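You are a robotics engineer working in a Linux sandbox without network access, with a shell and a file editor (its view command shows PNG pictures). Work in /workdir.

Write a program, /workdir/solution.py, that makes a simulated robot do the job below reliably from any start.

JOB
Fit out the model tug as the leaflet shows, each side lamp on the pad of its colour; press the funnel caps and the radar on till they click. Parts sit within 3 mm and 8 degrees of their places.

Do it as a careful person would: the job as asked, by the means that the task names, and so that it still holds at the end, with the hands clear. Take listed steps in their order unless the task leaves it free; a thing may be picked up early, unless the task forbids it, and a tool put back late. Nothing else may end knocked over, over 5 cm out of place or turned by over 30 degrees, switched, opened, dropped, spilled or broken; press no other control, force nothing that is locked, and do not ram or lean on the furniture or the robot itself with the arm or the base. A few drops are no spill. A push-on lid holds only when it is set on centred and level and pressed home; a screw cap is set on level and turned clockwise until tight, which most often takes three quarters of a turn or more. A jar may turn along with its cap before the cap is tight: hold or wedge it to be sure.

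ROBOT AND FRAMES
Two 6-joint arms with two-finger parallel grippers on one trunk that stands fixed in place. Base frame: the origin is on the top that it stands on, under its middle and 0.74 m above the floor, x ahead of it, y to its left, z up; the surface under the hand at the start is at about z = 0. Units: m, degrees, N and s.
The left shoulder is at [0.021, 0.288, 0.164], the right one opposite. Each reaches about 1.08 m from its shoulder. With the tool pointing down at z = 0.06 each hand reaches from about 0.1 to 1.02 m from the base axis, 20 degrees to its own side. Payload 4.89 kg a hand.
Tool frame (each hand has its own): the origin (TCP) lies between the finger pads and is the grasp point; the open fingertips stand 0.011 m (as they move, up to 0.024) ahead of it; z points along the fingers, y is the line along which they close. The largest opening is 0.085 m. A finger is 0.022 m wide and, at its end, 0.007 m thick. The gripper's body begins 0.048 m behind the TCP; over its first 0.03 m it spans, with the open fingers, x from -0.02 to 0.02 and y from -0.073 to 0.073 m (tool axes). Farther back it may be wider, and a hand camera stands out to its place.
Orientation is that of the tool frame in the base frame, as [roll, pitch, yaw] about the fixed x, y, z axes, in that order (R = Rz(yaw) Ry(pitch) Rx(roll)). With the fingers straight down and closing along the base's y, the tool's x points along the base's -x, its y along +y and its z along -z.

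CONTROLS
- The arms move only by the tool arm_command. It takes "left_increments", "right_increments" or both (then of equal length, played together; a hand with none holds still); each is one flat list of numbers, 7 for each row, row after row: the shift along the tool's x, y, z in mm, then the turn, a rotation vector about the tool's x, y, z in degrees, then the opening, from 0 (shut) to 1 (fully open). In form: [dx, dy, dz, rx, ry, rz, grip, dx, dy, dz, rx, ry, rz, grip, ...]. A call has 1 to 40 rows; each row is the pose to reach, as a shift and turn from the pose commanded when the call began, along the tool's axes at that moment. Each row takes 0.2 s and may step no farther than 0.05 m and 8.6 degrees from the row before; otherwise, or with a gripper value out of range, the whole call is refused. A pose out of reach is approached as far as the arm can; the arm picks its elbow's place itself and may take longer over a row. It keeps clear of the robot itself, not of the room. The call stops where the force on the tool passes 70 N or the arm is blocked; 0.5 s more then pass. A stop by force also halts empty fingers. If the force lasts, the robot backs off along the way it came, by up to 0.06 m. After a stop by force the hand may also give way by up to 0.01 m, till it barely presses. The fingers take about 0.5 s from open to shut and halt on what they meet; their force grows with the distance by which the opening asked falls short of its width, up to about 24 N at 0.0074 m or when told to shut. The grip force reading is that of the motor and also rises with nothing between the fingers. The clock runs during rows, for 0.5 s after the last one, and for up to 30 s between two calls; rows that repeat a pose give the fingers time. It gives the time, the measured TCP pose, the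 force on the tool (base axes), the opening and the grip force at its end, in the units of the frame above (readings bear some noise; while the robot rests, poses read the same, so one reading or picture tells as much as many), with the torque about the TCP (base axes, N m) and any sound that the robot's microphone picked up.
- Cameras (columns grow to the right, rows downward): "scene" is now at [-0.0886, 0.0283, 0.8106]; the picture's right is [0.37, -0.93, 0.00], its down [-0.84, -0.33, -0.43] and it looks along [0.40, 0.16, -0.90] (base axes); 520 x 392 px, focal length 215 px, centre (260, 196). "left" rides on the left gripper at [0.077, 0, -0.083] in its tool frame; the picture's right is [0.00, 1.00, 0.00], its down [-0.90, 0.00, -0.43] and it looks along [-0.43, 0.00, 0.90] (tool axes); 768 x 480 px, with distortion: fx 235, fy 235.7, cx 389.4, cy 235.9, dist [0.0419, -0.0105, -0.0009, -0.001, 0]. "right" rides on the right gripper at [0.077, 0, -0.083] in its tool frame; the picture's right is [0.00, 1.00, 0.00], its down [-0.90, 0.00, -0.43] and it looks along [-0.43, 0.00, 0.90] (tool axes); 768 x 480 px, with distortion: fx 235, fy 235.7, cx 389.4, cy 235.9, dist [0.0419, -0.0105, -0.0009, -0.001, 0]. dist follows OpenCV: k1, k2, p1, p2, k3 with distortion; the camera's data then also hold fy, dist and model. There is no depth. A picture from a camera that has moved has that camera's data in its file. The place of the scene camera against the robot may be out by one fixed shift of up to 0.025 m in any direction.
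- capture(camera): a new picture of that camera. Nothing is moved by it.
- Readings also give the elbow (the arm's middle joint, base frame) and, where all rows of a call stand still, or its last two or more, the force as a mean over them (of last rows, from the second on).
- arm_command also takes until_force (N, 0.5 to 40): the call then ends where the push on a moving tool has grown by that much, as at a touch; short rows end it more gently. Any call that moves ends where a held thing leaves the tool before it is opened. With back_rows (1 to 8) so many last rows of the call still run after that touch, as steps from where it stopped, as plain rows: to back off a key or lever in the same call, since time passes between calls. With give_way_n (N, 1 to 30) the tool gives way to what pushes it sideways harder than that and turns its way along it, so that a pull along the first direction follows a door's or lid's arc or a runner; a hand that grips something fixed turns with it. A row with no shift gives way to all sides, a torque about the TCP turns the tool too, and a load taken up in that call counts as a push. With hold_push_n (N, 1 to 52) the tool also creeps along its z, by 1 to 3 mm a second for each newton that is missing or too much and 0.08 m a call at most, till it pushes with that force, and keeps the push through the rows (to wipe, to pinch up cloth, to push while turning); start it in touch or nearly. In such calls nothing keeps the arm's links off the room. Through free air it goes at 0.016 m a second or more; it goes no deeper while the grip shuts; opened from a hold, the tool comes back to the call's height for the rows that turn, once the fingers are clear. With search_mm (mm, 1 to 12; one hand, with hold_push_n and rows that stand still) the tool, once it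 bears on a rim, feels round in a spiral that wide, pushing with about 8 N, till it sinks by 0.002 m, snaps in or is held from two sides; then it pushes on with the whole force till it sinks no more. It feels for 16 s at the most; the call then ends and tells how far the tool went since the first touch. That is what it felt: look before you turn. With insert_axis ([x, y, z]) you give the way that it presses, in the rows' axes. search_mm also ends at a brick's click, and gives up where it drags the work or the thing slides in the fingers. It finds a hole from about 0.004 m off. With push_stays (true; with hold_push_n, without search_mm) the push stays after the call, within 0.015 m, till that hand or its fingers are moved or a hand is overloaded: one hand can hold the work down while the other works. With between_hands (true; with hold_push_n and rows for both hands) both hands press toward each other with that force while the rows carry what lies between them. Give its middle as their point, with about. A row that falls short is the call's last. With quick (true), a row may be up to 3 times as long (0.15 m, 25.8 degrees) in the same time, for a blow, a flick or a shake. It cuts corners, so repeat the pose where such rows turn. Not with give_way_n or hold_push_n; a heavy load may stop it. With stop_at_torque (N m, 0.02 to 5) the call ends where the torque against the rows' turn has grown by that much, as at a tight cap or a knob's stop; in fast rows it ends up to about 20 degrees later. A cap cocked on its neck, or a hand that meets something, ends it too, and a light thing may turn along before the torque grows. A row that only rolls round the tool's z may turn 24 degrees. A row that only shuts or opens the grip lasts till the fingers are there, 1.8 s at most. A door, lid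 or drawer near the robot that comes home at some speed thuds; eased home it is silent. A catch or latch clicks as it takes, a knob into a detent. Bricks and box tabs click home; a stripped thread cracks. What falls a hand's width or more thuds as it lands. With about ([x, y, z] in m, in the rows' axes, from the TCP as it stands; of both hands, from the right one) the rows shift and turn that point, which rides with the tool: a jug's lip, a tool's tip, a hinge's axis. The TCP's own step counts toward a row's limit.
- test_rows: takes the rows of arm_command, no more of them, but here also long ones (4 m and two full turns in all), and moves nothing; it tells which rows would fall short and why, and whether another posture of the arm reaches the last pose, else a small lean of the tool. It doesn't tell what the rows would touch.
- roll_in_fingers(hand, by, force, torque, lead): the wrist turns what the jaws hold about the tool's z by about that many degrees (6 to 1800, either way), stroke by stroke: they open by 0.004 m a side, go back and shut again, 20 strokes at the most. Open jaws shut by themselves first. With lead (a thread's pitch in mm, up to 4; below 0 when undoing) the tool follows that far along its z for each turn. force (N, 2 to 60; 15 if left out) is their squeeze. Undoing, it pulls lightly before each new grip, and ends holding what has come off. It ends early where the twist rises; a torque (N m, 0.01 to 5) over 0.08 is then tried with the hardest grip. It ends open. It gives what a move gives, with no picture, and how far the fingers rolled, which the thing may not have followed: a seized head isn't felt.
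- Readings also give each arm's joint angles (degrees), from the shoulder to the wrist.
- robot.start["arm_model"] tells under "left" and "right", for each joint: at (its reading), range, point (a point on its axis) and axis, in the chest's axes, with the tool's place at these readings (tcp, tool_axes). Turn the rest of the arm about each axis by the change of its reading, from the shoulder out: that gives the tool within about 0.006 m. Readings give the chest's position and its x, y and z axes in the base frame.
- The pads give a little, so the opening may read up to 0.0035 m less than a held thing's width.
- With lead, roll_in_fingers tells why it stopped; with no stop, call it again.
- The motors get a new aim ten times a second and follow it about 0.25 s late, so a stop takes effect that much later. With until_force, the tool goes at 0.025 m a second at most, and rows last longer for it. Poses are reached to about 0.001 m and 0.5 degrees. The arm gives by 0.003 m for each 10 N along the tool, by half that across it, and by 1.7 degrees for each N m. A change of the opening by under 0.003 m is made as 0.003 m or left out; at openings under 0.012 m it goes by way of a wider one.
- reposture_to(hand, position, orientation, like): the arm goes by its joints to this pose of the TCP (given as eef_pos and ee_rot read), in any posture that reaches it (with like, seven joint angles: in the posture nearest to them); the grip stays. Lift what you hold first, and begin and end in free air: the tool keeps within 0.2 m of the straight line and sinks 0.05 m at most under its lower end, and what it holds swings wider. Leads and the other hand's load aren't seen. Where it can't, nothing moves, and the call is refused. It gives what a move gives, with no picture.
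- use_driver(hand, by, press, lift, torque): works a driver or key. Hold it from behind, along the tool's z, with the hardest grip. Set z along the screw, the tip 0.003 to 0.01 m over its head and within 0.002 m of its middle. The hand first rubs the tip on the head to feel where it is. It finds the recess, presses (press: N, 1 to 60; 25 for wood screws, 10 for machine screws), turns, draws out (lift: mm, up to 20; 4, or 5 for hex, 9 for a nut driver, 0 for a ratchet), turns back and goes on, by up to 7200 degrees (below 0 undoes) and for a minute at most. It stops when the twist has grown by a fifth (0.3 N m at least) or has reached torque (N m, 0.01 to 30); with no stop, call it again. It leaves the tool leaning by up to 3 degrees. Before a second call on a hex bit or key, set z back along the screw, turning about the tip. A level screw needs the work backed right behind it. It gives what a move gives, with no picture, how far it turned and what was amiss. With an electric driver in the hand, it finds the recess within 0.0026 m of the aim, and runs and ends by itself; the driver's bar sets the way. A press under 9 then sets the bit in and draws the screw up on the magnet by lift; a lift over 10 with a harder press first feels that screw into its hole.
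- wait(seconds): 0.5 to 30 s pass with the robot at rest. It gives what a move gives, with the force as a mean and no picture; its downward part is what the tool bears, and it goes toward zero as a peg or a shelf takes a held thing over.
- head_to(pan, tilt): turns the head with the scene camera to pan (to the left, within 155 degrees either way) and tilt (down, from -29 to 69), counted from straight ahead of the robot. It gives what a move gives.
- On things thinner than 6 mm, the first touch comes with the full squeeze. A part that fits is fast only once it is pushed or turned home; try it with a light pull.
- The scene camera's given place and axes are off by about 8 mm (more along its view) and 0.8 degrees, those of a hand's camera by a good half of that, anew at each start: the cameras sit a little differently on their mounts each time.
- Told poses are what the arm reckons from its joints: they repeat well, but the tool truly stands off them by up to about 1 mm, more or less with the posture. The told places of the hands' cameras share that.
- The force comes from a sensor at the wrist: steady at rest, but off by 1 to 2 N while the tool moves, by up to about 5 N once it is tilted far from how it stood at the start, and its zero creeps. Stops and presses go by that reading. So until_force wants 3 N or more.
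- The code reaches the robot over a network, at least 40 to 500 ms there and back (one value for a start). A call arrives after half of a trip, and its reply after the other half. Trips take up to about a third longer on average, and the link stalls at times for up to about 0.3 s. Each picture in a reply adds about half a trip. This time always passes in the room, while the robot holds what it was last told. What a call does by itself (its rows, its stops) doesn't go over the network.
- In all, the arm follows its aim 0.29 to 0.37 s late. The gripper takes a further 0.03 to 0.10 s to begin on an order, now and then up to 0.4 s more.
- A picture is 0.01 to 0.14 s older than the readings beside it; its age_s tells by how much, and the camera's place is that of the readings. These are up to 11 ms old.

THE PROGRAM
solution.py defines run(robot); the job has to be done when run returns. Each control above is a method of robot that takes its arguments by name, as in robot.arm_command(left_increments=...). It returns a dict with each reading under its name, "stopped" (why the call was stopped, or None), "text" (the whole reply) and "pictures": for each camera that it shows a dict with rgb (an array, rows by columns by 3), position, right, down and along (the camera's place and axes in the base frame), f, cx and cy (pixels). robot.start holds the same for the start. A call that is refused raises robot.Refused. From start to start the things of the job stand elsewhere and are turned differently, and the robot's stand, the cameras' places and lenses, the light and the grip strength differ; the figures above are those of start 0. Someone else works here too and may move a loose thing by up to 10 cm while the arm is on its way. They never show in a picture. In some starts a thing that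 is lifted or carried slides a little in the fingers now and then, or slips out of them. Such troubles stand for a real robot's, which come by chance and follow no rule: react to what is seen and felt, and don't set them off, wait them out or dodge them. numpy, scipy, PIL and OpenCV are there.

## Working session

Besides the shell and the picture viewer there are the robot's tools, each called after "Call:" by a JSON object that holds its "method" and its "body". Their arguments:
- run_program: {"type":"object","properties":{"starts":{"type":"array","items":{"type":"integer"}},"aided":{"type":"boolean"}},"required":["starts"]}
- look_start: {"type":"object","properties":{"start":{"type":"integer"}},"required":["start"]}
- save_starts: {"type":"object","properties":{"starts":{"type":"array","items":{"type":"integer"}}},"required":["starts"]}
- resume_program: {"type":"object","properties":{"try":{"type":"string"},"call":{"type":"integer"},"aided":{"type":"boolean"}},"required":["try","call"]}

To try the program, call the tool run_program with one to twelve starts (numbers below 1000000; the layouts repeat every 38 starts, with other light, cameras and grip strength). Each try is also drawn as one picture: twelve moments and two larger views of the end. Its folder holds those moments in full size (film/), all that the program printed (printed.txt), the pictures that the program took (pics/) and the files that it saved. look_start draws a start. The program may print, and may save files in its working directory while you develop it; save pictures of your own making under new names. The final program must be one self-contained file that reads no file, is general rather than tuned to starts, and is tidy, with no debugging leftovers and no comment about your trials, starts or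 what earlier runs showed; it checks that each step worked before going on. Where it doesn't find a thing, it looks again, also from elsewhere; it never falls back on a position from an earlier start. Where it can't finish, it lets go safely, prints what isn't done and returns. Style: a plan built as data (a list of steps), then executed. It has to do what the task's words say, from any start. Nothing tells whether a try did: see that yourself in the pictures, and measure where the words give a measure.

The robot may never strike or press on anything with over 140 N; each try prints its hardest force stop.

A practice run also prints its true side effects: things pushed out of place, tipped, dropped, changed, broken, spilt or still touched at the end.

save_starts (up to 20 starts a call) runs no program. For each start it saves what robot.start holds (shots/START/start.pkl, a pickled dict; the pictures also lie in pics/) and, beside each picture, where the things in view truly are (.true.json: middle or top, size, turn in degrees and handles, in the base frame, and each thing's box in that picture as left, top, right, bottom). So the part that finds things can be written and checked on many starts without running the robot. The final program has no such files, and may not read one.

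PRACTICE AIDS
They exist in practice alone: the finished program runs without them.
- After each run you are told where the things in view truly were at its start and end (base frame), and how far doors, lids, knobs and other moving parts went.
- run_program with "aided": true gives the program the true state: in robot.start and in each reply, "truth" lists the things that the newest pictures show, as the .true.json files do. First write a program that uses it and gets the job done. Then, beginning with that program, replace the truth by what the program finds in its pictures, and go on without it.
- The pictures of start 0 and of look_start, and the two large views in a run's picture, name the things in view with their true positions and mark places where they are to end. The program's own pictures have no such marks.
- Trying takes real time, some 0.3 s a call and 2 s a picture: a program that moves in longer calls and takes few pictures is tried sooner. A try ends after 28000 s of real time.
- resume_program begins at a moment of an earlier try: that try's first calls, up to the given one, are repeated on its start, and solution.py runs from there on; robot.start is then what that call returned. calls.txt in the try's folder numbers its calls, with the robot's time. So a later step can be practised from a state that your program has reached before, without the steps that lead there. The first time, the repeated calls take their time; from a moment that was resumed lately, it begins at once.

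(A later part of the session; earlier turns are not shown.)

Call:
{"method": "run_program", "body": {"starts": [278,279,280,281,282,283,284,285,286,287,288,289]}}

```text
start 278: the program ran to its end; ended at 1281 s after 577 calls; force stops 0; side effects: none; picture: runs/026_start278/film.png
truly, at the start (base frame, m): tug hull middle [0.215, 0.005, 0.046], turned -90.0 degrees; deckhouse middle [0.135, 0.283, 0.026], turned 36.0 degrees; wheelhouse middle [0.357, 0.209, 0.027], turned -21.0 degrees; funnel middle [0.102, -0.091, 0.024], turned -167.0 degrees; funnel middle [0.416, -0.38, 0.032], turned 28.0 degrees; wheelhouse roof middle [0.28, 0.249, 0.019], turned -90.0 degrees; mast middle [0.347, -0.006, 0.039], turned 0.0 degrees; searchlight middle [0.357, -0.364, 0.021], turned -80.0 degrees; red side lamp middle [0.334, -0.314, 0.018], turned -64.0 degrees; green side lamp middle [0.402, -0.268, 0.018], turned 44.0 degrees; towing winch middle [0.434, 0.298, 0.022], turned -165.0 degrees; work boat middle [0.286, 0.334, 0.017], turned 46.0 degrees; capstan middle [0.121, -0.27, 0.01], turned -83.0 degrees; bollard middle [0.388, -0.316, 0.018], turned 47.0 degrees; bollard middle [0.432, -0.309, 0.01], turned -41.0 degrees; bollard middle [0.262, -0.206, 0.018], turned 49.0 degrees
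truly, at the end (base frame, m): tug hull middle [0.215, 0.005, 0.046], turned -90.0 degrees; deckhouse middle [0.215, -0.017, 0.093], turned -90.0 degrees; wheelhouse middle [0.216, -0.047, 0.121], turned -90.0 degrees; funnel middle [0.2, 0.02, 0.126], turned 146.0 degrees; funnel middle [0.23, 0.02, 0.126], turned 85.0 degrees; wheelhouse roof middle [0.215, -0.047, 0.143], turned -89.0 degrees; mast middle [0.216, -0.027, 0.175], turned -14.0 degrees; searchlight middle [0.216, -0.067, 0.157], turned -89.0 degrees; red side lamp middle [0.237, -0.046, 0.154], turned 11.0 degrees; green side lamp middle [0.195, -0.046, 0.154], turned 82.0 degrees; towing winch middle [0.215, 0.071, 0.09], turned -90.0 degrees; work boat middle [0.215, 0.117, 0.083], turned -90.0 degrees; capstan middle [0.215, -0.135, 0.087], turned 7.0 degrees; bollard middle [0.237, 0.153, 0.084], turned 118.0 degrees; bollard middle [0.193, 0.153, 0.084], turned 69.0 degrees; bollard middle [0.188, -0.103, 0.084], turned 93.0 degrees
The tug is fitted out.

start 279: the program ran to its end; ended at 1378 s after 682 calls; force stops 0; side effects: none; picture: runs/026_start279/film.png
truly, at the start (base frame, m): tug hull middle [0.265, 0.105, 0.046], turned -90.0 degrees; deckhouse middle [0.183, 0.423, 0.025], turned 68.0 degrees; wheelhouse middle [0.33, 0.414, 0.027], turned -33.0 degrees; funnel middle [0.289, -0.316, 0.011], turned 1.0 degrees; wheelhouse roof middle [0.38, 0.257, 0.019], turned 54.0 degrees; mast middle [0.51, -0.125, 0.009], turned 79.0 degrees; searchlight middle [0.259, -0.307, 0.007], turned -163.0 degrees; red side lamp middle [0.373, -0.124, 0.018], turned -35.0 degrees; towing winch middle [0.408, 0.492, 0.024], turned -156.0 degrees; work boat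 middle [0.481, 0.438, 0.016], turned -61.0 degrees; capstan middle [0.263, -0.106, 0.021], turned 75.0 degrees; bollard middle [0.347, 0.153, 0.018], turned 172.0 degrees; bollard middle [0.482, -0.087, 0.01], turned 41.0 degrees; bollard middle [0.388, -0.064, 0.018], turned 81.0 degrees; bollard middle [0.484, 0.11, 0.01], turned 104.0 degrees; funnel cap middle [0.281, -0.239, 0.016], turned 113.0 degrees
truly, at the end (base frame, m): tug hull middle [0.265, 0.105, 0.046], turned -90.0 degrees; deckhouse middle [0.265, 0.083, 0.093], turned -90.0 degrees; wheelhouse middle [0.265, 0.054, 0.121], turned -90.0 degrees; funnel middle [0.28, 0.121, 0.126], turned -143.0 degrees; funnel middle [0.25, 0.121, 0.126], turned 96.0 degrees; wheelhouse roof middle [0.265, 0.053, 0.143], turned -90.0 degrees; mast middle [0.266, 0.073, 0.175], turned 98.0 degrees; searchlight middle [0.265, 0.033, 0.157], turned -90.0 degrees; red side lamp middle [0.287, 0.053, 0.154], turned -49.0 degrees; green side lamp middle [0.245, 0.053, 0.154], turned 20.0 degrees; towing winch middle [0.265, 0.171, 0.09], turned 90.0 degrees; work boat middle [0.265, 0.217, 0.083], turned -90.0 degrees; capstan middle [0.265, -0.035, 0.087], turned 42.0 degrees; bollard middle [0.238, -0.003, 0.084], turned -120.0 degrees; bollard middle [0.243, 0.253, 0.084], turned 41.0 degrees; bollard middle [0.287, 0.253, 0.084], turned 113.0 degrees
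radar: the radar does not go onto its peg
The tug is fitted out.

start 280: the program ran to its end; ended at 959 s after 507 calls; force stops 0; side effects: none; picture: runs/026_start280/film.png
truly, at the start (base frame, m): tug hull middle [0.265, -0.045, 0.046], turned -90.0 degrees; deckhouse middle [0.182, 0.31, 0.025], turned 13.0 degrees; wheelhouse middle [0.439, 0.224, 0.027], turned 55.0 degrees; funnel middle [0.149, -0.232, 0.024], turned 162.0 degrees; funnel middle [0.409, -0.422, 0.032], turned -167.0 degrees; wheelhouse roof middle [0.33, 0.233, 0.019], turned -44.0 degrees; mast middle [0.422, -0.36, 0.039], turned 7.0 degrees; red side lamp middle [0.402, -0.124, 0.018], turned -74.0 degrees; green side lamp middle [0.371, -0.223, 0.018], turned -54.0 degrees; towing winch middle [0.366, 0.316, 0.024], turned -122.0 degrees; work boat middle [0.404, 0.104, 0.017], turned -152.0 degrees; capstan middle [0.278, -0.392, 0.021], turned -176.0 degrees; bollard middle [0.425, -0.056, 0.018], turned 162.0 degrees; bollard middle [0.341, -0.386, 0.018], turned 144.0 degrees; bollard middle [0.437, -0.236, 0.018], turned -102.0 degrees; bollard middle [0.433, -0.278, 0.018], turned -23.0 degrees
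truly, at the end (base frame, m): tug hull middle [0.265, -0.045, 0.046], turned -90.0 degrees; deckhouse middle [0.265, -0.067, 0.093], turned -90.0 degrees; wheelhouse middle [0.265, -0.096, 0.121], turned -91.0 degrees; funnel middle [0.25, -0.029, 0.126], turned 104.0 degrees; funnel middle [0.28, -0.029, 0.126], turned -71.0 degrees; wheelhouse roof middle [0.265, -0.097, 0.143], turned -91.0 degrees; mast middle [0.266, -0.077, 0.175], turned -25.0 degrees; searchlight middle [0.265, -0.116, 0.157], turned -92.0 degrees; red side lamp middle [0.286, -0.096, 0.154], turned -12.0 degrees; green side lamp middle [0.244, -0.095, 0.154], turned -19.0 degrees; towing winch middle [0.265, 0.021, 0.09], turned -90.0 degrees; work boat middle [0.265, 0.067, 0.083], turned 90.0 degrees; capstan middle [0.265, -0.185, 0.087], turned -171.0 degrees; bollard middle [0.238, -0.153, 0.084], turned 155.0 degrees; bollard middle [0.287, 0.103, 0.084], turned -130.0 degrees; bollard middle [0.292, -0.153, 0.084], turned -84.0 degrees
The tug is fitted out.

start 281: the program ran to its end; ended at 1331 s after 612 calls; force stops 0; side effects: none; picture: runs/026_start281/film.png
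truly, at the start (base frame, m): tug hull middle [0.199, 0.119, 0.046], turned -69.0 degrees; deckhouse middle [0.437, 0.383, 0.027], turned 1.0 degrees; wheelhouse middle [0.419, 0.207, 0.027], turned 68.0 degrees; funnel middle [0.161, -0.128, 0.011], turned 90.0 degrees; funnel middle [0.295, -0.279, 0.032], turned 88.0 degrees; wheelhouse roof middle [0.33, 0.349, 0.019], turned -90.0 degrees; mast middle [0.451, 0.103, 0.039], turned 97.0 degrees; red side lamp middle [0.47, -0.213, 0.018], turned -39.0 degrees; green side lamp middle [0.392, -0.121, 0.018], turned -2.0 degrees; towing winch middle [0.409, 0.473, 0.024], turned 30.0 degrees; work boat middle [0.409, 0.289, 0.017], turned 149.0 degrees; capstan middle [0.276, -0.11, 0.021], turned 12.0 degrees; bollard middle [0.407, 0.125, 0.018], turned 108.0 degrees; bollard middle [0.367, -0.052, 0.018], turned 161.0 degrees; bollard middle [0.362, -0.181, 0.018], turned -179.0 degrees; bollard middle [0.403, -0.089, 0.018], turned 98.0 degrees
truly, at the end (base frame, m): tug hull middle [0.199, 0.119, 0.046], turned -69.0 degrees; deckhouse middle [0.201, 0.099, 0.093], turned -69.0 degrees; wheelhouse middle [0.209, 0.071, 0.122], turned -69.0 degrees; funnel middle [0.17, 0.128, 0.123], turned 51.0 degrees; wheelhouse roof middle [0.207, 0.07, 0.144], turned -69.0 degrees; mast middle [0.193, 0.089, 0.176], turned 175.0 degrees; searchlight middle [0.212, 0.052, 0.159], turned -68.0 degrees; red side lamp middle [0.224, 0.079, 0.157], turned 18.0 degrees; green side lamp middle [0.185, 0.064, 0.153], turned -15.0 degrees; towing winch middle [0.17, 0.18, 0.088], turned 112.0 degrees; work boat middle [0.153, 0.223, 0.079], turned 112.0 degrees; capstan middle [0.245, -0.011, 0.091], turned 12.0 degrees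; bollard middle [0.209, 0.008, 0.085], turned 156.0 degrees; bollard middle [0.259, 0.028, 0.09], turned 175.0 degrees; bollard middle [0.161, 0.265, 0.081], turned -99.0 degrees; bollard middle [0.12, 0.248, 0.077], turned -158.0 degrees
funnel cap: the funnel cap has shifted in the fingers
radar: the fingers met something on the way to the radar
radar: the fingers met something on the way to the radar
The tug is fitted out.

start 282: the program ran to its end; ended at 1115 s after 606 calls; force stops 0; side effects: none; picture: runs/026_start282/film.png
truly, at the start (base frame, m): tug hull middle [0.242, 0.074, 0.046], turned -70.0 degrees; deckhouse middle [0.24, 0.35, 0.027], turned -90.0 degrees; funnel middle [0.111, -0.148, 0.024], turned -64.0 degrees; funnel middle [0.262, -0.207, 0.032], turned 73.0 degrees; wheelhouse roof middle [0.433, 0.15, 0.019], turned 154.0 degrees; mast middle [0.442, -0.021, 0.039], turned 103.0 degrees; searchlight middle [0.272, -0.134, 0.021], turned -30.0 degrees; red side lamp middle [0.343, -0.15, 0.018], turned 8.0 degrees; green side lamp middle [0.473, -0.249, 0.018], turned -41.0 degrees; towing winch middle [0.442, 0.227, 0.024], turned -56.0 degrees; work boat middle [0.347, 0.397, 0.017], turned -22.0 degrees; bollard middle [0.402, 0.084, 0.018], turned 15.0 degrees; bollard middle [0.494, 0.052, 0.007], turned 75.0 degrees; bollard middle [0.438, -0.287, 0.018], turned -49.0 degrees; bollard middle [0.452, -0.161, 0.018], turned -15.0 degrees; funnel cap middle [0.352, -0.325, 0.016], turned -25.0 degrees
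truly, at the end (base frame, m): tug hull middle [0.242, 0.074, 0.046], turned -70.0 degrees; deckhouse middle [0.25, 0.054, 0.093], turned -70.0 degrees; wheelhouse middle [0.26, 0.026, 0.121], turned -70.0 degrees; funnel middle [0.223, 0.084, 0.126], turned -77.0 degrees; funnel middle [0.251, 0.095, 0.126], turned 104.0 degrees; wheelhouse roof middle [0.261, 0.025, 0.143], turned -70.0 degrees; mast middle [0.254, 0.044, 0.175], turned 180.0 degrees; searchlight middle [0.268, 0.006, 0.157], turned -71.0 degrees; red side lamp middle [0.28, 0.034, 0.154], turned 23.0 degrees; green side lamp middle [0.241, 0.019, 0.154], turned -37.0 degrees; towing winch middle [0.219, 0.136, 0.09], turned -70.0 degrees; work boat middle [0.203, 0.179, 0.083], turned -69.0 degrees; capstan middle [0.29, -0.057, 0.087], turned -175.0 degrees; bollard middle [0.305, -0.018, 0.084], turned 7.0 degrees; bollard middle [0.254, -0.036, 0.084], turned -53.0 degrees; bollard middle [0.212, 0.221, 0.084], turned 23.0 degrees
The tug is fitted out.

start 283: the program ran to its end; ended at 1246 s after 583 calls; force stops 0; side effects: none; picture: runs/026_start283/film.png
truly, at the start (base frame, m): tug hull middle [0.232, -0.039, 0.046], turned 89.0 degrees; deckhouse middle [0.213, 0.312, 0.027], turned 19.0 degrees; wheelhouse middle [0.375, 0.085, 0.027], turned 3.0 degrees; funnel middle [0.208, -0.249, 0.032], turned -147.0 degrees; funnel middle [0.344, -0.409, 0.032], turned 58.0 degrees; wheelhouse roof middle [0.247, 0.205, 0.019], turned -102.0 degrees; mast middle [0.37, -0.267, 0.039], turned -136.0 degrees; searchlight middle [0.175, -0.387, 0.007], turned -87.0 degrees; red side lamp middle [0.307, -0.361, 0.018], turned 27.0 degrees; green side lamp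 middle [0.505, -0.292, 0.01], turned -113.0 degrees; towing winch middle [0.338, 0.358, 0.02], turned 90.0 degrees; work boat middle [0.445, 0.087, 0.017], turned -35.0 degrees; capstan middle [0.227, -0.397, 0.021], turned -90.0 degrees; bollard middle [0.429, -0.401, 0.018], turned -66.0 degrees; bollard middle [0.499, -0.398, 0.01], turned 154.0 degrees; bollard middle [0.465, -0.34, 0.018], turned -156.0 degrees
truly, at the end (base frame, m): tug hull middle [0.232, -0.039, 0.046], turned 89.0 degrees; deckhouse middle [0.233, -0.017, 0.093], turned 89.0 degrees; wheelhouse middle [0.233, 0.012, 0.121], turned 89.0 degrees; funnel middle [0.247, -0.056, 0.126], turned 154.0 degrees; funnel middle [0.217, -0.055, 0.126], turned 125.0 degrees; wheelhouse roof middle [0.233, 0.013, 0.143], turned 89.0 degrees; mast middle [0.233, -0.007, 0.175], turned 119.0 degrees; searchlight middle [0.233, 0.033, 0.157], turned 88.0 degrees; red side lamp middle [0.211, 0.012, 0.154], turned -69.0 degrees; green side lamp middle [0.253, 0.011, 0.154], turned -51.0 degrees; towing winch middle [0.231, -0.105, 0.09], turned 89.0 degrees; work boat middle [0.23, -0.151, 0.083], turned -91.0 degrees; capstan middle [0.235, 0.101, 0.087], turned -30.0 degrees; bollard middle [0.207, -0.187, 0.084], turned -19.0 degrees; bollard middle [0.251, -0.188, 0.084], turned -167.0 degrees; bollard middle [0.207, 0.069, 0.084], turned -94.0 degrees
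searchlight: the fingers did not close on the searchlight as they should
searchlight: the arm fell short
searchlight: the fingers did not close on the searchlight as they should
The tug is fitted out.

start 284: the program ran to its end; ended at 1145 s after 565 calls; force stops 0; side effects: none; picture: runs/026_start284/film.png
truly, at the start (base frame, m): tug hull middle [0.265, 0.055, 0.046], turned -90.0 degrees; deckhouse middle [0.213, 0.304, 0.027], turned -87.0 degrees; wheelhouse middle [0.325, 0.369, 0.027], turned -70.0 degrees; funnel middle [0.109, -0.11, 0.024], turned 179.0 degrees; wheelhouse roof middle [0.421, 0.158, 0.019], turned 130.0 degrees; mast middle [0.506, -0.262, 0.031], turned 62.0 degrees; searchlight middle [0.283, -0.14, 0.021], turned -167.0 degrees; red side lamp middle [0.328, -0.216, 0.018], turned -2.0 degrees; green side lamp middle [0.467, -0.276, 0.018], turned -108.0 degrees; towing winch middle [0.449, 0.232, 0.024], turned 85.0 degrees; work boat middle [0.387, 0.455, 0.015], turned 129.0 degrees; bollard middle [0.428, -0.292, 0.018], turned 23.0 degrees; bollard middle [0.395, -0.029, 0.018], turned -20.0 degrees; bollard middle [0.354, 0.016, 0.018], turned -166.0 degrees; bollard middle [0.343, -0.274, 0.018], turned 33.0 degrees; funnel cap middle [0.252, -0.192, 0.016], turned 48.0 degrees
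truly, at the end (base frame, m): tug hull middle [0.265, 0.055, 0.046], turned -90.0 degrees; deckhouse middle [0.265, 0.033, 0.093], turned -90.0 degrees; wheelhouse middle [0.265, 0.003, 0.121], turned -90.0 degrees; funnel middle [0.28, 0.071, 0.126], turned -138.0 degrees; funnel middle [0.25, 0.071, 0.126], turned -91.0 degrees; wheelhouse roof middle [0.265, 0.003, 0.143], turned -90.0 degrees; mast middle [0.266, 0.023, 0.175], turned 144.0 degrees; searchlight middle [0.265, -0.017, 0.157], turned -90.0 degrees; red side lamp middle [0.287, 0.004, 0.154], turned 4.0 degrees; green side lamp middle [0.245, 0.004, 0.154], turned -124.0 degrees; towing winch middle [0.265, 0.121, 0.09], turned 90.0 degrees; work boat middle [0.265, 0.167, 0.083], turned 90.0 degrees; capstan middle [0.265, -0.085, 0.087], turned -7.0 degrees; bollard middle [0.287, 0.203, 0.084], turned 89.0 degrees; bollard middle [0.292, -0.053, 0.084], turned -3.0 degrees; bollard middle [0.238, -0.053, 0.084], turned -127.0 degrees
radar: the part slipped out of the fingers
The tug is fitted out.

start 285: the program ran to its end; ended at 1061 s after 561 calls; force stops 0; side effects: none; picture: runs/026_start285/film.png
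truly, at the start (base frame, m): tug hull middle [0.215, 0.02, 0.044], turned 89.0 degrees; deckhouse middle [0.309, 0.34, 0.027], turned -174.0 degrees; wheelhouse middle [0.447, 0.212, 0.027], turned -47.0 degrees; funnel middle [0.1, -0.203, 0.024], turned -57.0 degrees; funnel middle [0.293, -0.279, 0.032], turned 173.0 degrees; wheelhouse roof middle [0.187, 0.347, 0.017], turned -163.0 degrees; mast middle [0.452, -0.009, 0.039], turned 80.0 degrees; searchlight middle [0.289, -0.228, 0.021], turned 37.0 degrees; red side lamp middle [0.363, -0.143, 0.018], turned 95.0 degrees; green side lamp middle [0.431, -0.26, 0.018], turned -58.0 degrees; towing winch middle [0.486, 0.34, 0.022], turned 72.0 degrees; work boat middle [0.358, 0.252, 0.017], turned 17.0 degrees; capstan middle [0.232, -0.29, 0.021], turned 32.0 degrees; bollard middle [0.376, 0.05, 0.018], turned -117.0 degrees; bollard middle [0.372, -0.186, 0.018], turned -169.0 degrees; bollard middle [0.384, -0.237, 0.018], turned 61.0 degrees
truly, at the end (base frame, m): tug hull middle [0.215, 0.02, 0.044], turned 89.0 degrees; deckhouse middle [0.213, 0.042, 0.091], turned 89.0 degrees; wheelhouse middle [0.213, 0.071, 0.12], turned 89.0 degrees; funnel middle [0.196, 0.004, 0.124], turned -37.0 degrees; funnel middle [0.226, 0.003, 0.125], turned -141.0 degrees; wheelhouse roof middle [0.212, 0.072, 0.141], turned 89.0 degrees; mast middle [0.211, 0.052, 0.174], turned 137.0 degrees; searchlight middle [0.212, 0.092, 0.156], turned 90.0 degrees; red side lamp middle [0.19, 0.071, 0.152], turned 88.0 degrees; towing winch middle [0.212, -0.046, 0.089], turned -92.0 degrees; work boat middle [0.212, -0.092, 0.082], turned -91.0 degrees; capstan middle [0.216, 0.16, 0.086], turned 46.0 degrees; bollard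 middle [0.242, 0.127, 0.084], turned -96.0 degrees; bollard middle [0.232, -0.128, 0.084], turned -145.0 degrees; bollard middle [0.189, -0.127, 0.082], turned 98.0 degrees; bollard middle [0.189, 0.128, 0.082], turned 1.0 degrees
capstan: the fingers did not close on the capstan as they should
radar: the fingers met something on the way to the radar
The tug is fitted out.

start 286: the program ran to its end; ended at 1121 s after 584 calls; force stops 0; side effects: none; picture: runs/026_start286/film.png
truly, at the start (base frame, m): tug hull middle [0.265, 0.105, 0.046], turned -90.0 degrees; funnel middle [0.122, -0.055, 0.024], turned -171.0 degrees; funnel middle [0.199, -0.19, 0.032], turned -42.0 degrees; wheelhouse roof middle [0.302, 0.377, 0.019], turned -2.0 degrees; green side lamp middle [0.448, -0.195, 0.018], turned -40.0 degrees; towing winch middle [0.482, 0.436, 0.023], turned 37.0 degrees; work boat middle [0.421, 0.262, 0.017], turned 176.0 degrees; capstan middle [0.421, -0.26, 0.021], turned 31.0 degrees; bollard middle [0.492, -0.136, 0.007], turned -106.0 degrees; bollard middle [0.501, -0.172, 0.01], turned 18.0 degrees; funnel cap middle [0.188, -0.147, 0.013], turned -82.0 degrees; funnel cap middle [0.338, -0.295, 0.012], turned 82.0 degrees; radar middle [0.468, 0.128, 0.016], turned -177.0 degrees; tug leaflet middle [0.605, 0.105, 0.133], turned -90.0 degrees; tug project board middle [0.335, 0.105, 0.004], turned -90.0 degrees
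truly, at the end (base frame, m): tug hull middle [0.265, 0.105, 0.046], turned -90.0 degrees; deckhouse middle [0.265, 0.083, 0.093], turned -90.0 degrees; funnel middle [0.25, 0.121, 0.126], turned 108.0 degrees; funnel middle [0.28, 0.121, 0.126], turned 3.0 degrees; wheelhouse roof middle [0.265, 0.053, 0.143], turned -90.0 degrees; mast middle [0.266, 0.073, 0.175], turned -171.0 degrees; searchlight middle [0.265, 0.033, 0.157], turned -92.0 degrees; red side lamp middle [0.286, 0.054, 0.154], turned 106.0 degrees; green side lamp middle [0.244, 0.054, 0.154], turned -10.0 degrees; towing winch middle [0.265, 0.171, 0.09], turned -90.0 degrees; work boat middle [0.265, 0.217, 0.083], turned 90.0 degrees; capstan middle [0.265, -0.035, 0.087], turned 86.0 degrees; bollard middle [0.287, 0.253, 0.084], turned -22.0 degrees; bollard middle [0.238, -0.003, 0.084], turned -142.0 degrees; bollard middle [0.292, -0.003, 0.084], turned 69.0 degrees; bollard middle [0.243, 0.253, 0.084], turned -4.0 degrees
capstan: the fingers did not close on the capstan as they should
The tug is fitted out.

start 287: the program ran to its end; ended at 1307 s after 582 calls; force stops 0; side effects: none; picture: runs/026_start287/film.png
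truly, at the start (base frame, m): tug hull middle [0.258, 0.044, 0.046], turned -64.0 degrees; deckhouse middle [0.241, 0.405, 0.025], turned 102.0 degrees; wheelhouse middle [0.273, 0.292, 0.027], turned 93.0 degrees; funnel middle [0.205, -0.219, 0.032], turned -116.0 degrees; funnel middle [0.454, -0.36, 0.032], turned -87.0 degrees; wheelhouse roof middle [0.461, 0.365, 0.019], turned -53.0 degrees; mast middle [0.42, 0.015, 0.039], turned 73.0 degrees; searchlight middle [0.242, -0.355, 0.021], turned 169.0 degrees; red side lamp middle [0.457, -0.08, 0.018], turned -143.0 degrees; green side lamp middle [0.485, -0.257, 0.01], turned -159.0 degrees; towing winch middle [0.377, 0.41, 0.02], turned -97.0 degrees; work boat middle [0.459, 0.206, 0.017], turned 61.0 degrees; capstan middle [0.237, -0.316, 0.021], turned 7.0 degrees; bollard middle [0.458, 0.047, 0.018], turned -123.0 degrees; bollard middle [0.451, -0.293, 0.018], turned 143.0 degrees; bollard middle [0.374, -0.184, 0.018], turned 36.0 degrees
truly, at the end (base frame, m): tug hull middle [0.258, 0.044, 0.046], turned -64.0 degrees; deckhouse middle [0.268, 0.025, 0.093], turned -64.0 degrees; wheelhouse middle [0.281, -0.002, 0.121], turned -64.0 degrees; funnel middle [0.237, 0.052, 0.126], turned -64.0 degrees; funnel middle [0.264, 0.065, 0.126], turned -27.0 degrees; wheelhouse roof middle [0.281, -0.002, 0.143], turned -65.0 degrees; mast middle [0.272, 0.016, 0.175], turned 40.0 degrees; searchlight middle [0.289, -0.02, 0.157], turned -64.0 degrees; red side lamp middle [0.299, 0.008, 0.154], turned -68.0 degrees; green side lamp middle [0.262, -0.01, 0.154], turned 32.0 degrees; towing winch middle [0.229, 0.103, 0.09], turned -64.0 degrees; work boat middle [0.209, 0.145, 0.083], turned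 116.0 degrees; capstan middle [0.319, -0.082, 0.087], turned 56.0 degrees; bollard middle [0.281, -0.065, 0.084], turned -113.0 degrees; bollard middle [0.213, 0.187, 0.084], turned -117.0 degrees; bollard middle [0.329, -0.041, 0.084], turned 61.0 degrees
capstan: the capstan does not show where it was
The tug is fitted out.

start 288: the program ran to its end; ended at 1327 s after 644 calls; force stops 0; side effects: none; picture: runs/026_start288/film.png
truly, at the start (base frame, m): tug hull middle [0.215, 0.005, 0.046], turned -90.0 degrees; deckhouse middle [0.157, 0.246, 0.027], turned -170.0 degrees; wheelhouse middle [0.409, 0.256, 0.027], turned 147.0 degrees; funnel middle [0.104, -0.116, 0.024], turned 131.0 degrees; funnel middle [0.223, -0.242, 0.032], turned -160.0 degrees; wheelhouse roof middle [0.193, 0.365, 0.019], turned -145.0 degrees; mast middle [0.334, -0.09, 0.039], turned 138.0 degrees; green side lamp middle [0.39, -0.182, 0.018], turned -172.0 degrees; work boat middle [0.411, 0.16, 0.017], turned -59.0 degrees; capstan middle [0.119, -0.287, 0.01], turned -66.0 degrees; bollard middle [0.389, -0.141, 0.018], turned 53.0 degrees; bollard middle [0.442, -0.188, 0.007], turned 88.0 degrees; radar middle [0.447, -0.294, 0.008], turned 110.0 degrees; tug leaflet middle [0.555, 0.005, 0.133], turned -90.0 degrees; tug project board middle [0.285, 0.005, 0.004], turned -90.0 degrees
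truly, at the end (base frame, m): tug hull middle [0.215, 0.005, 0.046], turned -90.0 degrees; deckhouse middle [0.215, -0.017, 0.093], turned -90.0 degrees; funnel middle [0.2, 0.02, 0.126], turned 87.0 degrees; funnel middle [0.23, 0.021, 0.126], turned -100.0 degrees; wheelhouse roof middle [0.216, -0.047, 0.143], turned -90.0 degrees; mast middle [0.216, -0.027, 0.175], turned 152.0 degrees; searchlight middle [0.216, -0.067, 0.157], turned -90.0 degrees; red side lamp middle [0.237, -0.046, 0.154], turned -84.0 degrees; green side lamp middle [0.195, -0.046, 0.154], turned -140.0 degrees; towing winch middle [0.215, 0.071, 0.09], turned 91.0 degrees; work boat middle [0.215, 0.117, 0.083], turned -90.0 degrees; capstan middle [0.215, -0.135, 0.087], turned 32.0 degrees; bollard middle [0.242, -0.103, 0.084], turned -80.0 degrees; bollard middle [0.193, 0.153, 0.084], turned 75.0 degrees; bollard middle [0.237, 0.153, 0.084], turned -61.0 degrees; bollard middle [0.188, -0.103, 0.084], turned -57.0 degrees
radar: the part slipped out of the fingers
The tug is fitted out.

start 289: the program ran to its end; ended at 1197 s after 601 calls; force stops 0; side effects: none; picture: runs/026_start289/film.png
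truly, at the start (base frame, m): tug hull middle [0.18, 0.07, 0.042], turned 91.0 degrees; deckhouse middle [0.208, 0.339, 0.027], turned -167.0 degrees; wheelhouse middle [0.45, 0.397, 0.027], turned 80.0 degrees; funnel middle [0.118, -0.152, 0.024], turned 156.0 degrees; funnel middle [0.343, -0.325, 0.032], turned 29.0 degrees; wheelhouse roof middle [0.376, 0.189, 0.019], turned -20.0 degrees; mast middle [0.474, -0.302, 0.039], turned -70.0 degrees; searchlight middle [0.277, -0.019, 0.021], turned -161.0 degrees; red side lamp middle [0.472, -0.169, 0.018], turned -33.0 degrees; green side lamp middle [0.321, -0.236, 0.018], turned -113.0 degrees; towing winch middle [0.362, 0.457, 0.021], turned -95.0 degrees; work boat middle [0.38, 0.301, 0.017], turned 143.0 degrees; capstan middle [0.273, -0.087, 0.021], turned -170.0 degrees; bollard middle [0.368, -0.01, 0.018], turned -85.0 degrees; bollard middle [0.492, -0.208, 0.01], turned 21.0 degrees; bollard middle [0.465, -0.264, 0.018], turned 139.0 degrees
truly, at the end (base frame, m): tug hull middle [0.18, 0.07, 0.042], turned 91.0 degrees; deckhouse middle [0.174, 0.092, 0.089], turned 91.0 degrees; wheelhouse middle [0.17, 0.121, 0.117], turned 91.0 degrees; funnel middle [0.185, 0.053, 0.124], turned 127.0 degrees; funnel middle [0.155, 0.053, 0.12], turned 101.0 degrees; wheelhouse roof middle [0.167, 0.121, 0.138], turned 91.0 degrees; mast middle [0.164, 0.101, 0.171], turned 19.0 degrees; searchlight middle [0.165, 0.141, 0.153], turned 91.0 degrees; red side lamp middle [0.145, 0.12, 0.147], turned 5.0 degrees; green side lamp middle [0.186, 0.12, 0.152], turned -16.0 degrees; towing winch middle [0.175, 0.004, 0.086], turned -89.0 degrees; work boat middle [0.177, -0.042, 0.08], turned 91.0 degrees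; capstan middle [0.173, 0.21, 0.083], turned -109.0 degrees; bollard middle [0.147, 0.177, 0.077], turned -50.0 degrees; bollard middle [0.199, -0.078, 0.083], turned 55.0 degrees; bollard middle [0.155, -0.079, 0.078], turned -102.0 degrees
The tug is fitted out.
```

```bash
cd /workdir; ls runs | tail -30; wc -l src/*; for n in 279 281 283 285; do echo "=== $n"; grep -n TROUBLE runs/026_start$n/log.txt; done
```

```text
022_start265
023_start266
023_start267
023_start268
023_start269
023_start270
023_start271
023_start272
023_start273
023_start274
023_start275
023_start276
023_start277
024_start268
024_start272
025_start267
025_start272
025_start274
026_start278
026_start279
026_start280
026_start281
026_start282
026_start283
026_start284
026_start285
026_start286
026_start287
026_start288
026_start289
   104 src/a_base.py
    61 src/b_kin.py
    51 src/c_paints.py
   138 src/c_shapes.py
    33 src/d_hand.py
    76 src/d_parts.py
   231 src/e_vision.py
    92 src/f_search.py
   344 src/g_world.py
   140 src/h_space.py
   261 src/i_moves.py
    30 src/j_plan.py
    80 src/k_hand.py
   419 src/l_job.py
    56 src/z_dev.py
  2116 total
=== 279
360:612 1232s TROUBLE the radar does not go onto its peg
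=== 281
206:339 726s TROUBLE the funnel cap has shifted in the fingers
311:502 1081s TROUBLE the fingers met something on the way to the radar
317:518 1125s TROUBLE the fingers met something on the way to the radar
=== 283
225:366 769s TROUBLE the fingers did not close on the searchlight as they should
230:381 811s TROUBLE the arm fell short
235:386 825s TROUBLE the fingers did not close on the searchlight as they should
=== 285
66:117 215s TROUBLE the fingers did not close on the capstan as they should
293:467 872s TROUBLE the fingers met something on the way to the radar
```

```bash
cd /workdir; cat src/l_job.py
```

```text
# ---------------------------------------------------------------- doing the job

# Where the left hand's camera stands to survey the table, with the tool's yaw and lean; the right hand mirrors it.
SURVEY = [((0.17, 0.10, 0.27), 0, 10), ((0.28, 0.13, 0.25), 0, -5), ((0.41, 0.10, 0.26), 0, 15), ((0.41, 0.33, 0.26), 0, 10),
          ((0.30, 0.36, 0.26), 0, 25), ((0.33, 0.30, 0.26), -80, 10), ((0.30, 0.08, 0.25), -90, 10), ((0.34, 0.27, 0.25), 70, 10),
          ((0.24, 0.16, 0.25), 70, 5)]
ONE_PART, WHOLE_TUG = (0.17, 0.2, 0.24, 0.3), (0.3, 0.37, 0.43)  # distances to look from
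ROUNDS, MOVES_PER_STEP, FAILURES_PER_STEP = 3, 16, 2


class Job:
    def __init__(self, robot):
        self.hands = {name: Hand(robot, name) for name in SIDES}
        self.world, self.hand, self.refused = World(), None, []
        self.done = {}  # for each step that is done, its part
        self.way_out = None  # the pose to which the working hand withdraws while it is down among the things

    # Moving about: one hand works while the other is parked.

    def travel(self, goal, opening=WIDEST):
        hand = self.hand
        if not hand.held and opening < hand.opening:
            hand.set_opening(opening)
        hand.opening = hand.opening if hand.held else opening
        path = Space(self.world, hand.side).route(hand.aim, goal, max(hand.opening, hand.width), hand.held, (0, 0.004, 0.01))
        if path is None:
            raise Obstructed("there is no clear way")
        hand.play(path)

    def withdraw(self):
        if self.way_out is not None:
            goal, self.way_out = self.way_out, None
            self.hand.line(goal, 0.012)

    def use(self, name):
        """Parks the hand that is at work, unless it is the named one, which then takes over."""
        if self.hand and self.hand.name != name:
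            self.travel(forward(PARK_JOINTS, self.hand.side))
        self.hand = self.hands.get(name)
        return self.hand

    # Looking.

    def look_from(self, name, T):
        """A list with the picture from this tool pose; an empty one if the hand can't get there."""
        try:
            self.use(name)
            self.travel(T)
        except Obstructed:
            return []
        return [self.hand.look()]

    def prepare(self):
        """Parks both hands, surveys the table and calibrates the cameras on what they saw."""
        world, hands, overview = self.world, [self.hands["right"], self.hands["left"]], []
        for hand in hands:
            hand.line(shifted(hand.aim, UP * (0.45 - hand.aim[2, 3])))
        for change in ((0, 0, 0, 0, 0, 0), (-15, 0, 25, 25, 0, -15), (-15, 10, 25, 35, 0, -45)):
            for hand in hands:
                hand.play(sweep(hand.aim, forward(PARK_JOINTS + change, hand.side), hand.side))
                overview.append(hand.look())
                hand.camera.balance(overview)
                if any(change):
                    hand.play(sweep(hand.aim, forward(PARK_JOINTS, hand.side), hand.side))
            if world.find_room(overview):
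                break
        else:
            raise Trouble("the mat, the leaflet or the hull is not to be seen")
        views = self.survey(0)
        for hand in hands:
            hand.camera.balance(overview + views)
        pads = [aim_at_pads([view for view in views if view.camera is hand.camera], hand.width) for hand in hands]
        for _ in range(2):
            world.find_room(overview + views[::2])
            world.calibrate(views, pads)
        world.find_parts(views, aboard=False)
        world.calibrate(views, pads)
        dev.surveyed(self)  #dev

    def survey(self, scatter):
        """Pictures of the whole table, from places scattered by so much round the usual ones."""
        views = []
        for hand in sorted(self.hands.values(), key=lambda hand: hand is not self.hand):
            space = Space(self.world, hand.side)
            for position, yaw, lean in SURVEY:
                T = tool_down(position + RANDOM.uniform(-scatter, scatter, 3), yaw + 1000 * RANDOM.uniform(-scatter, scatter), lean)
                T = mirrored(T @ pose(-hand.camera.pose[:3, 3] * (1, hand.side, 1)), hand.side)
                choices = (shifted(T, (0, -inward * hand.side, lift)) for inward in (0, 0.04, 0.08, 0.12) for lift in (0, 0.03, 0.06, 0.1))
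                T = next((T for T in choices if space.hand_gap(T, WIDEST) >= FAR and space.arm_gap(T) > -0.005), None)
                views += [] if T is None else self.look_from(hand.name, T)
        return views

    def views_of(self, subject, count, reaches=ONE_PART):
        """Close pictures of a body from differing directions."""
        spaces, views, offers = {name: Space(self.world, side) for name, side in SIDES.items()}, [], []
        others, skin = [body for body in self.world.bodies if body is not subject], subject.shape.probes[0][:40, :3]
        for hand, yaw, lean in itertools.product(self.hands.values(), ANY[::2], (-12, 5, 25, 45)):
            for reach in reaches:
                T = tool_down(subject.centre, yaw, lean) @ pose(-apply(hand.camera.pose, (0, 0, reach)))
                view = View(None, hand.camera, T, [])
                if spaces[hand.name].arm_gap(T) > 0.005 and spaces[hand.name].hand_gap(T, WIDEST) >= FAR:
                    covered = view.hidden(apply(view.seen(subject), skin), others).mean()
                    offers.append((hand, view, 8 * reach + 0.5 * (lean > 30) + 4 * covered))
                    break

        def cost(offer):
            hand, view, base = offer
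            alike = sum(2 * np.exp(-angle_between(view.pose[:3, 2], other.pose[:3, 2]) / 25) for other in views)
            return base + alike + (twist(hand.tool, view.tool) / 300 if hand is self.hand else 0.8) + abs(joints_for(view.tool, hand.side)[5]) / 500

        for _ in range(2 * count):
            if offers and len(views) < count:
                offers.sort(key=cost)
                hand, view, _ = offers.pop(0)
                views += self.look_from(hand.name, view.tool)
        return views

    def inspect(self, part):
        """Finds out anew, from close by, whether and how a loose part lies at its place or near it."""
        world = self.world
        views = self.views_of(part, 3)
        world.loose.remove(part)
        found = world.recognise(part.name, part.centre, views, 8)
        dev.log("inspect", part.name, *([found.mark, found.edges, dev.change(part.pose, found.pose), tilt(found.pose)] if found else []))  #dev
        if found and found.mark > max(0.5, 0.6 * part.mark):
            found.views, found.sure = views, True
            world.loose.append(found)
        else:
            world.find_parts(views, [part.name], max(0.55, 0.6 * part.mark))

    def search_table(self, name):
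        """Finds all loose parts anew, for the sake of one of this kind; failing a good match, a faint one gets a close look."""
        world, views = self.world, self.survey(0.03)
        world.loose = []
        self.follow_hull(views, world.hull.centre)
        world.find_parts(views)
        dev.surveyed(self)  #dev
        if not world.parts(name):
            world.find_parts(views, [name], 0.25)
            for part in world.parts(name):
                self.inspect(part)
        if not world.parts(name):
            raise Failure(f"no {name} is to be seen")

    def search_hull(self):
        world, views = self.world, self.views_of(self.world.hull, 3, WHOLE_TUG)
        world.hull.sure = bool(views) and world.find_hull(views)
        if not world.hull.sure:
            raise Trouble("the hull is not to be found")

    def follow_hull(self, views, focus):
        """Brings the hull's pose up to date; if these views don't show it, it is looked for from farther off."""
        if not (views and self.world.track_hull(views, focus)):
            self.search_hull()

    # Handling.

    def pick(self, move):
        world, hand, part = self.world, self.use(move.hand), move.part
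        self.travel(shifted(part.pose @ move.tool, move.way), move.opening)
        for _ in range(3):
            before, part.sure = part.pose, False
            if not world.confirm(part, hand.look()):
                raise Obstructed(f"the {part.name} does not show where it was")
            if distance(before @ move.tool, part.pose @ move.tool) < 0.0015 and twist(before, part.pose) < 3:
                break
            hand.line(shifted(part.pose @ move.tool, move.way))
        grasp, back = part.pose @ move.tool, unit(move.way)
        self.way_out = shifted(grasp, move.way)
        if hand.feel(shifted(grasp, 0.004 * back), 6, 0.005) or hand.feel(grasp, 6, 0.002):
            if distance(hand.tool, grasp) > 0.003:
                raise Obstructed(f"the fingers met something on the way to the {part.name}")
        dev.log("at grasp", dev.change(grasp, hand.tool), hand.force)  #dev
        hand.set_opening(0)
        dev.log("width", hand.width * 1000, move.width * 1000, hand.force)  #dev
        if not -0.004 < hand.width - move.width < 0.003:
            raise (Trouble if hand.width < 0.002 else Obstructed)(f"the fingers did not close on the {part.name} as they should")
        world.loose.remove(part)
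        error = inverse(hand.tool) @ grasp
        settled = pose(error[:3, 3] * (1, 0, 1), from_rotvec(rotvec(error[:3, :3]) * (0, 1, 0)))
        hand.held = replace(part, pose=settled @ inverse(move.tool), rides=True, sure=True, views=[])
        world.settle_held(hand.held, hand.look())
        self.withdraw()

    def look_at_held(self):
        """A picture from the working hand, by which the part's pose in the fingers is brought up to date."""
        view = self.hand.look()
        if self.hand.width < 0.002:
            raise Trouble("the part slipped out of the fingers")
        self.world.track_held(self.hand.held, view)
        return view

    def let_go(self):
        """Opens the fingers just enough and lifts the hand away. Returns the part as it was left."""
        hand = self.hand
        part, hand.held = replace(hand.held, pose=hand.tool @ hand.held.pose, rides=False), None
        hand.set_opening(hand.width + LET_GO)
        self.way_out = shifted(hand.aim, UP * standoff(part, part.pose))
        return part

    def put_down(self, goal):
        hand, held = self.hand, self.hand.held
        self.travel(shifted(goal @ inverse(held.pose), UP * standoff(held, goal)))
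        self.look_at_held()
        rest, self.way_out = goal @ inverse(held.pose), hand.aim
        if not hand.feel(shifted(rest, UP * 0.006), 4, 0.005):
            hand.feel(shifted(rest, -UP * 0.008), 3)
        part = self.let_go()
        part.sure, part.can_wait = part.sure and tilt(goal) < 45, True
        self.world.loose.append(part)
        self.withdraw()

    def fit_on(self, place):
        """Sets the held part on its pegs and lets go of it; place is its pose there in the hull's frame. Returns the part."""
        world, hand, held = self.world, self.hand, self.hand.held

        def above(height):
            return world.hull.pose @ place @ pose(UP * height) @ inverse(held.pose)

        def offset():
            return (inverse(world.hull.pose @ place) @ hand.tool @ held.pose)[:3, 3]

        def move_by(x, y, z):
            return shifted(hand.aim, (world.hull.pose @ place)[:3, :3] @ (x, y, z))

        def sight():
            if not world.track_hull([self.look_at_held()], apply(world.hull.pose, place[:3, 3])):
                world.hull.sure = False
                raise Trouble("the hull has moved")
            if not held.sure:
                raise Trouble(f"the {held.name} has shifted in the fingers")

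        self.travel(shifted(above(0), UP * standoff(held, place)))
        sight()
        self.way_out = shifted(above(0), UP * standoff(held, place))
        hand.line(above(PEG_HEIGHT + 0.008), 0.012)
        for attempt in range(3):
            sight()
            hand.line(above(PEG_HEIGHT + 0.003))
            dev.log("lined up", offset() * 1000)  #dev
            if np.linalg.norm(offset()[:2]) > 0.0004:
                hand.line(move_by(*-0.6 * offset()[:2], -MM))
            hand.clicked = False
            hand.feel(move_by(0, 0, -offset()[2] - 0.007), 8)
            dev.log("lowered", offset() * 1000)  #dev
            if attempt and offset()[2] > 0.005:
                world.hull.sure = False
                hand.send([hand.aim] * 2, hold_push_n=10, search_mm=2 + attempt, insert_axis=(-above(0)[:3, :3].T @ world.hull.pose[:3, 2]).tolist())
                dev.log("searched", offset() * 1000, dev.text()[1:])  #dev
            held.sure = offset()[2] > -0.0025 or hand.clicked
            if held.sure and offset()[2] < 0.005:
                break
            hand.line(move_by(0, 0, PEG_HEIGHT + 0.005 - offset()[2]))
        else:
            raise Failure(f"the {held.name} does not go onto its peg")
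        if offset()[2] > 0.0015:
            hand.feel(move_by(0, 0, -offset()[2] - 0.006), 13)
            dev.log("pushed", offset() * 1000)  #dev
        part = self.let_go()
        part.clicked = hand.clicked
        return part

    def check(self, part, views):
        """Makes sure by eye, with a closer look if these views leave doubt, that a fitted part sits at its place; if not, it is loose again."""
        world = self.world
        if views and world.track_hull(views, part.centre) and world.sits(part, views):
            return
        views = self.views_of(part, 3)
        self.follow_hull(views, part.centre)
        if not views or world.sits(part, views):
            return
        world.fitted.remove(part)
        world.loose.append(part)
        self.done = {step: other for step, other in self.done.items() if other is not part}
        print(f"The {part.name} does not sit as it should.")
        self.inspect(part)

    def press_home(self, part):
        """Presses on a fitted part's top with the shut fingertips till it clicks."""
        axis, top = part.pose[:3, 2], apply(part.pose, UP * part.shape.corners[:, 2].max())
        name, touching = Planner(self.world, self.hand.name, self.refused).press(part, top)
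        hand = self.use(name)
        self.travel(shifted(touching, UP * 0.04), 0)
        self.way_out, hand.clicked = hand.aim, False
        for force in (32, 40, 40):
            hand.line(shifted(touching, 0.004 * axis), 0.012)
            hand.feel(shifted(touching, -0.02 * axis), force)
            dev.log("pressed", force, dev.change(touching, hand.tool), hand.clicked)  #dev
            if hand.clicked:
                break
        part.clicked = hand.clicked
        self.withdraw()

    def recover(self):
        """Brings the working hand clear of things and what it holds back to the mat; what may have moved or fallen is looked for."""
        world, hand, fallen = self.world, self.hand, None
        if hand.held:
            hand.set_opening(0)
            if hand.width < 0.002:
                fallen = self.let_go()
                fallen.pose, fallen.sure = pose((*fallen.centre[:2], world.ground(True)(fallen.centre))), False
                world.loose.append(fallen)
        elif hand.opening == 0 and self.way_out is not None:
            hand.set_opening(hand.width + LET_GO)
        self.withdraw()
        if hand.held:
            goal = Planner(world, hand.name, self.refused).unload(hand.name, hand.tool, hand.held)
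            if goal is None:
                raise Trouble(f"there is no room to set the {hand.held.name} down")
            self.put_down(goal)
        if not world.hull.sure:
            self.search_hull()
        if fallen:
            self.inspect(fallen)

    # The steps.

    def advance(self, step):
        """Makes the next move toward getting a step's part onto its place."""
        world = self.world
        parts, place = world.parts(step.part), world.place_of(step)
        if not parts:
            return self.search_table(step.part)
        for part in parts:
            if part.sure and world.at(part, world.hull.pose @ place):
                world.loose.remove(part)
                return self.accept(step, part, place)
        planner = Planner(world, self.hand.name, self.refused)
        move = planner.rescue(step.part) or planner.next_move(parts, world.hull.pose @ place)
        dev.log("move", move and move.part.name, move and dev.describe(move))  #dev
        if move is None:
            self.refused.clear()
            doubtful = min(parts, key=lambda part: part.sure)
            self.inspect(doubtful)
            raise (Failure if doubtful.sure else Trouble)(f"there is no way to take the {step.part}")
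        if not move.part.sure:
            return self.inspect(move.part)
        place, aimed_at = inverse(world.hull.pose) @ move.goal, move.part.pose @ move.tool
        try:
            self.pick(move)
            aimed_at = move.goal @ move.tool
            if not move.final:
                return self.put_down(move.goal)
            part = self.fit_on(place)
        except (Obstructed, Failure):
            self.refused.append((move.hand, aimed_at))
            raise
        self.accept(step, part, place)
        self.withdraw()
        self.check(part, [self.hand.look()])

    def accept(self, step, part, place):
        part.pose, self.done[step] = self.world.hull.pose @ place, part
        self.world.fitted.append(part)

    def carry_out(self, step):
        """Returns whether the step's part is in place, and has been pressed if it has to click."""
        failures = 0
        for _ in range(MOVES_PER_STEP):
            try:
                self.recover()
                if step not in self.done:
                    if failures == FAILURES_PER_STEP:
                        break
                    self.advance(step)
                    continue
                if step.click and not self.done[step].clicked:
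                    self.press_home(self.done[step])
                return True
            except Trouble as trouble:
                print(f"{step.part}: {trouble}")
                dev.log("TROUBLE", trouble)  #dev
                failures += isinstance(trouble, Failure)
        return False

    def review(self):
        """Looks the tug over: each part that bears no other must sit at its place, and with it those below."""
        world = self.world
        self.recover()
        for part in world.fitted[::-1]:
            if not any(world.bears(part, other) for other in world.fitted):
                self.check(part, self.views_of(part, 1))

    def undone(self):
        return [step for step in PLAN if step not in self.done or step.click and not self.done[step].clicked]

    def finish(self):
        """Leaves the hands empty and parked."""
        for _ in range(3 if self.hand else 0):
            try:
                self.recover()
                self.use(None)
                return
            except Trouble as trouble:
                print(f"Clearing the hands: {trouble}")


def run(robot):
    robot = dev.wrap(robot)  #dev
    job = Job(robot)
    try:
        job.prepare()
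        dev.checkpoint(job, 0)  #dev
        for _ in range(ROUNDS):
            for step in job.undone():
                if not job.carry_out(step):
                    break
                dev.checkpoint(job, PLAN.index(step) + 1)  #dev
            job.review()
            if not job.undone():
                break
    except Trouble as trouble:
        print(trouble)
    finally:
        job.finish()
        dev.finish(job)  #dev
    print("Not done: " + ", ".join(step.part for step in job.undone()) if job.undone() else "The tug is fitted out.")
```

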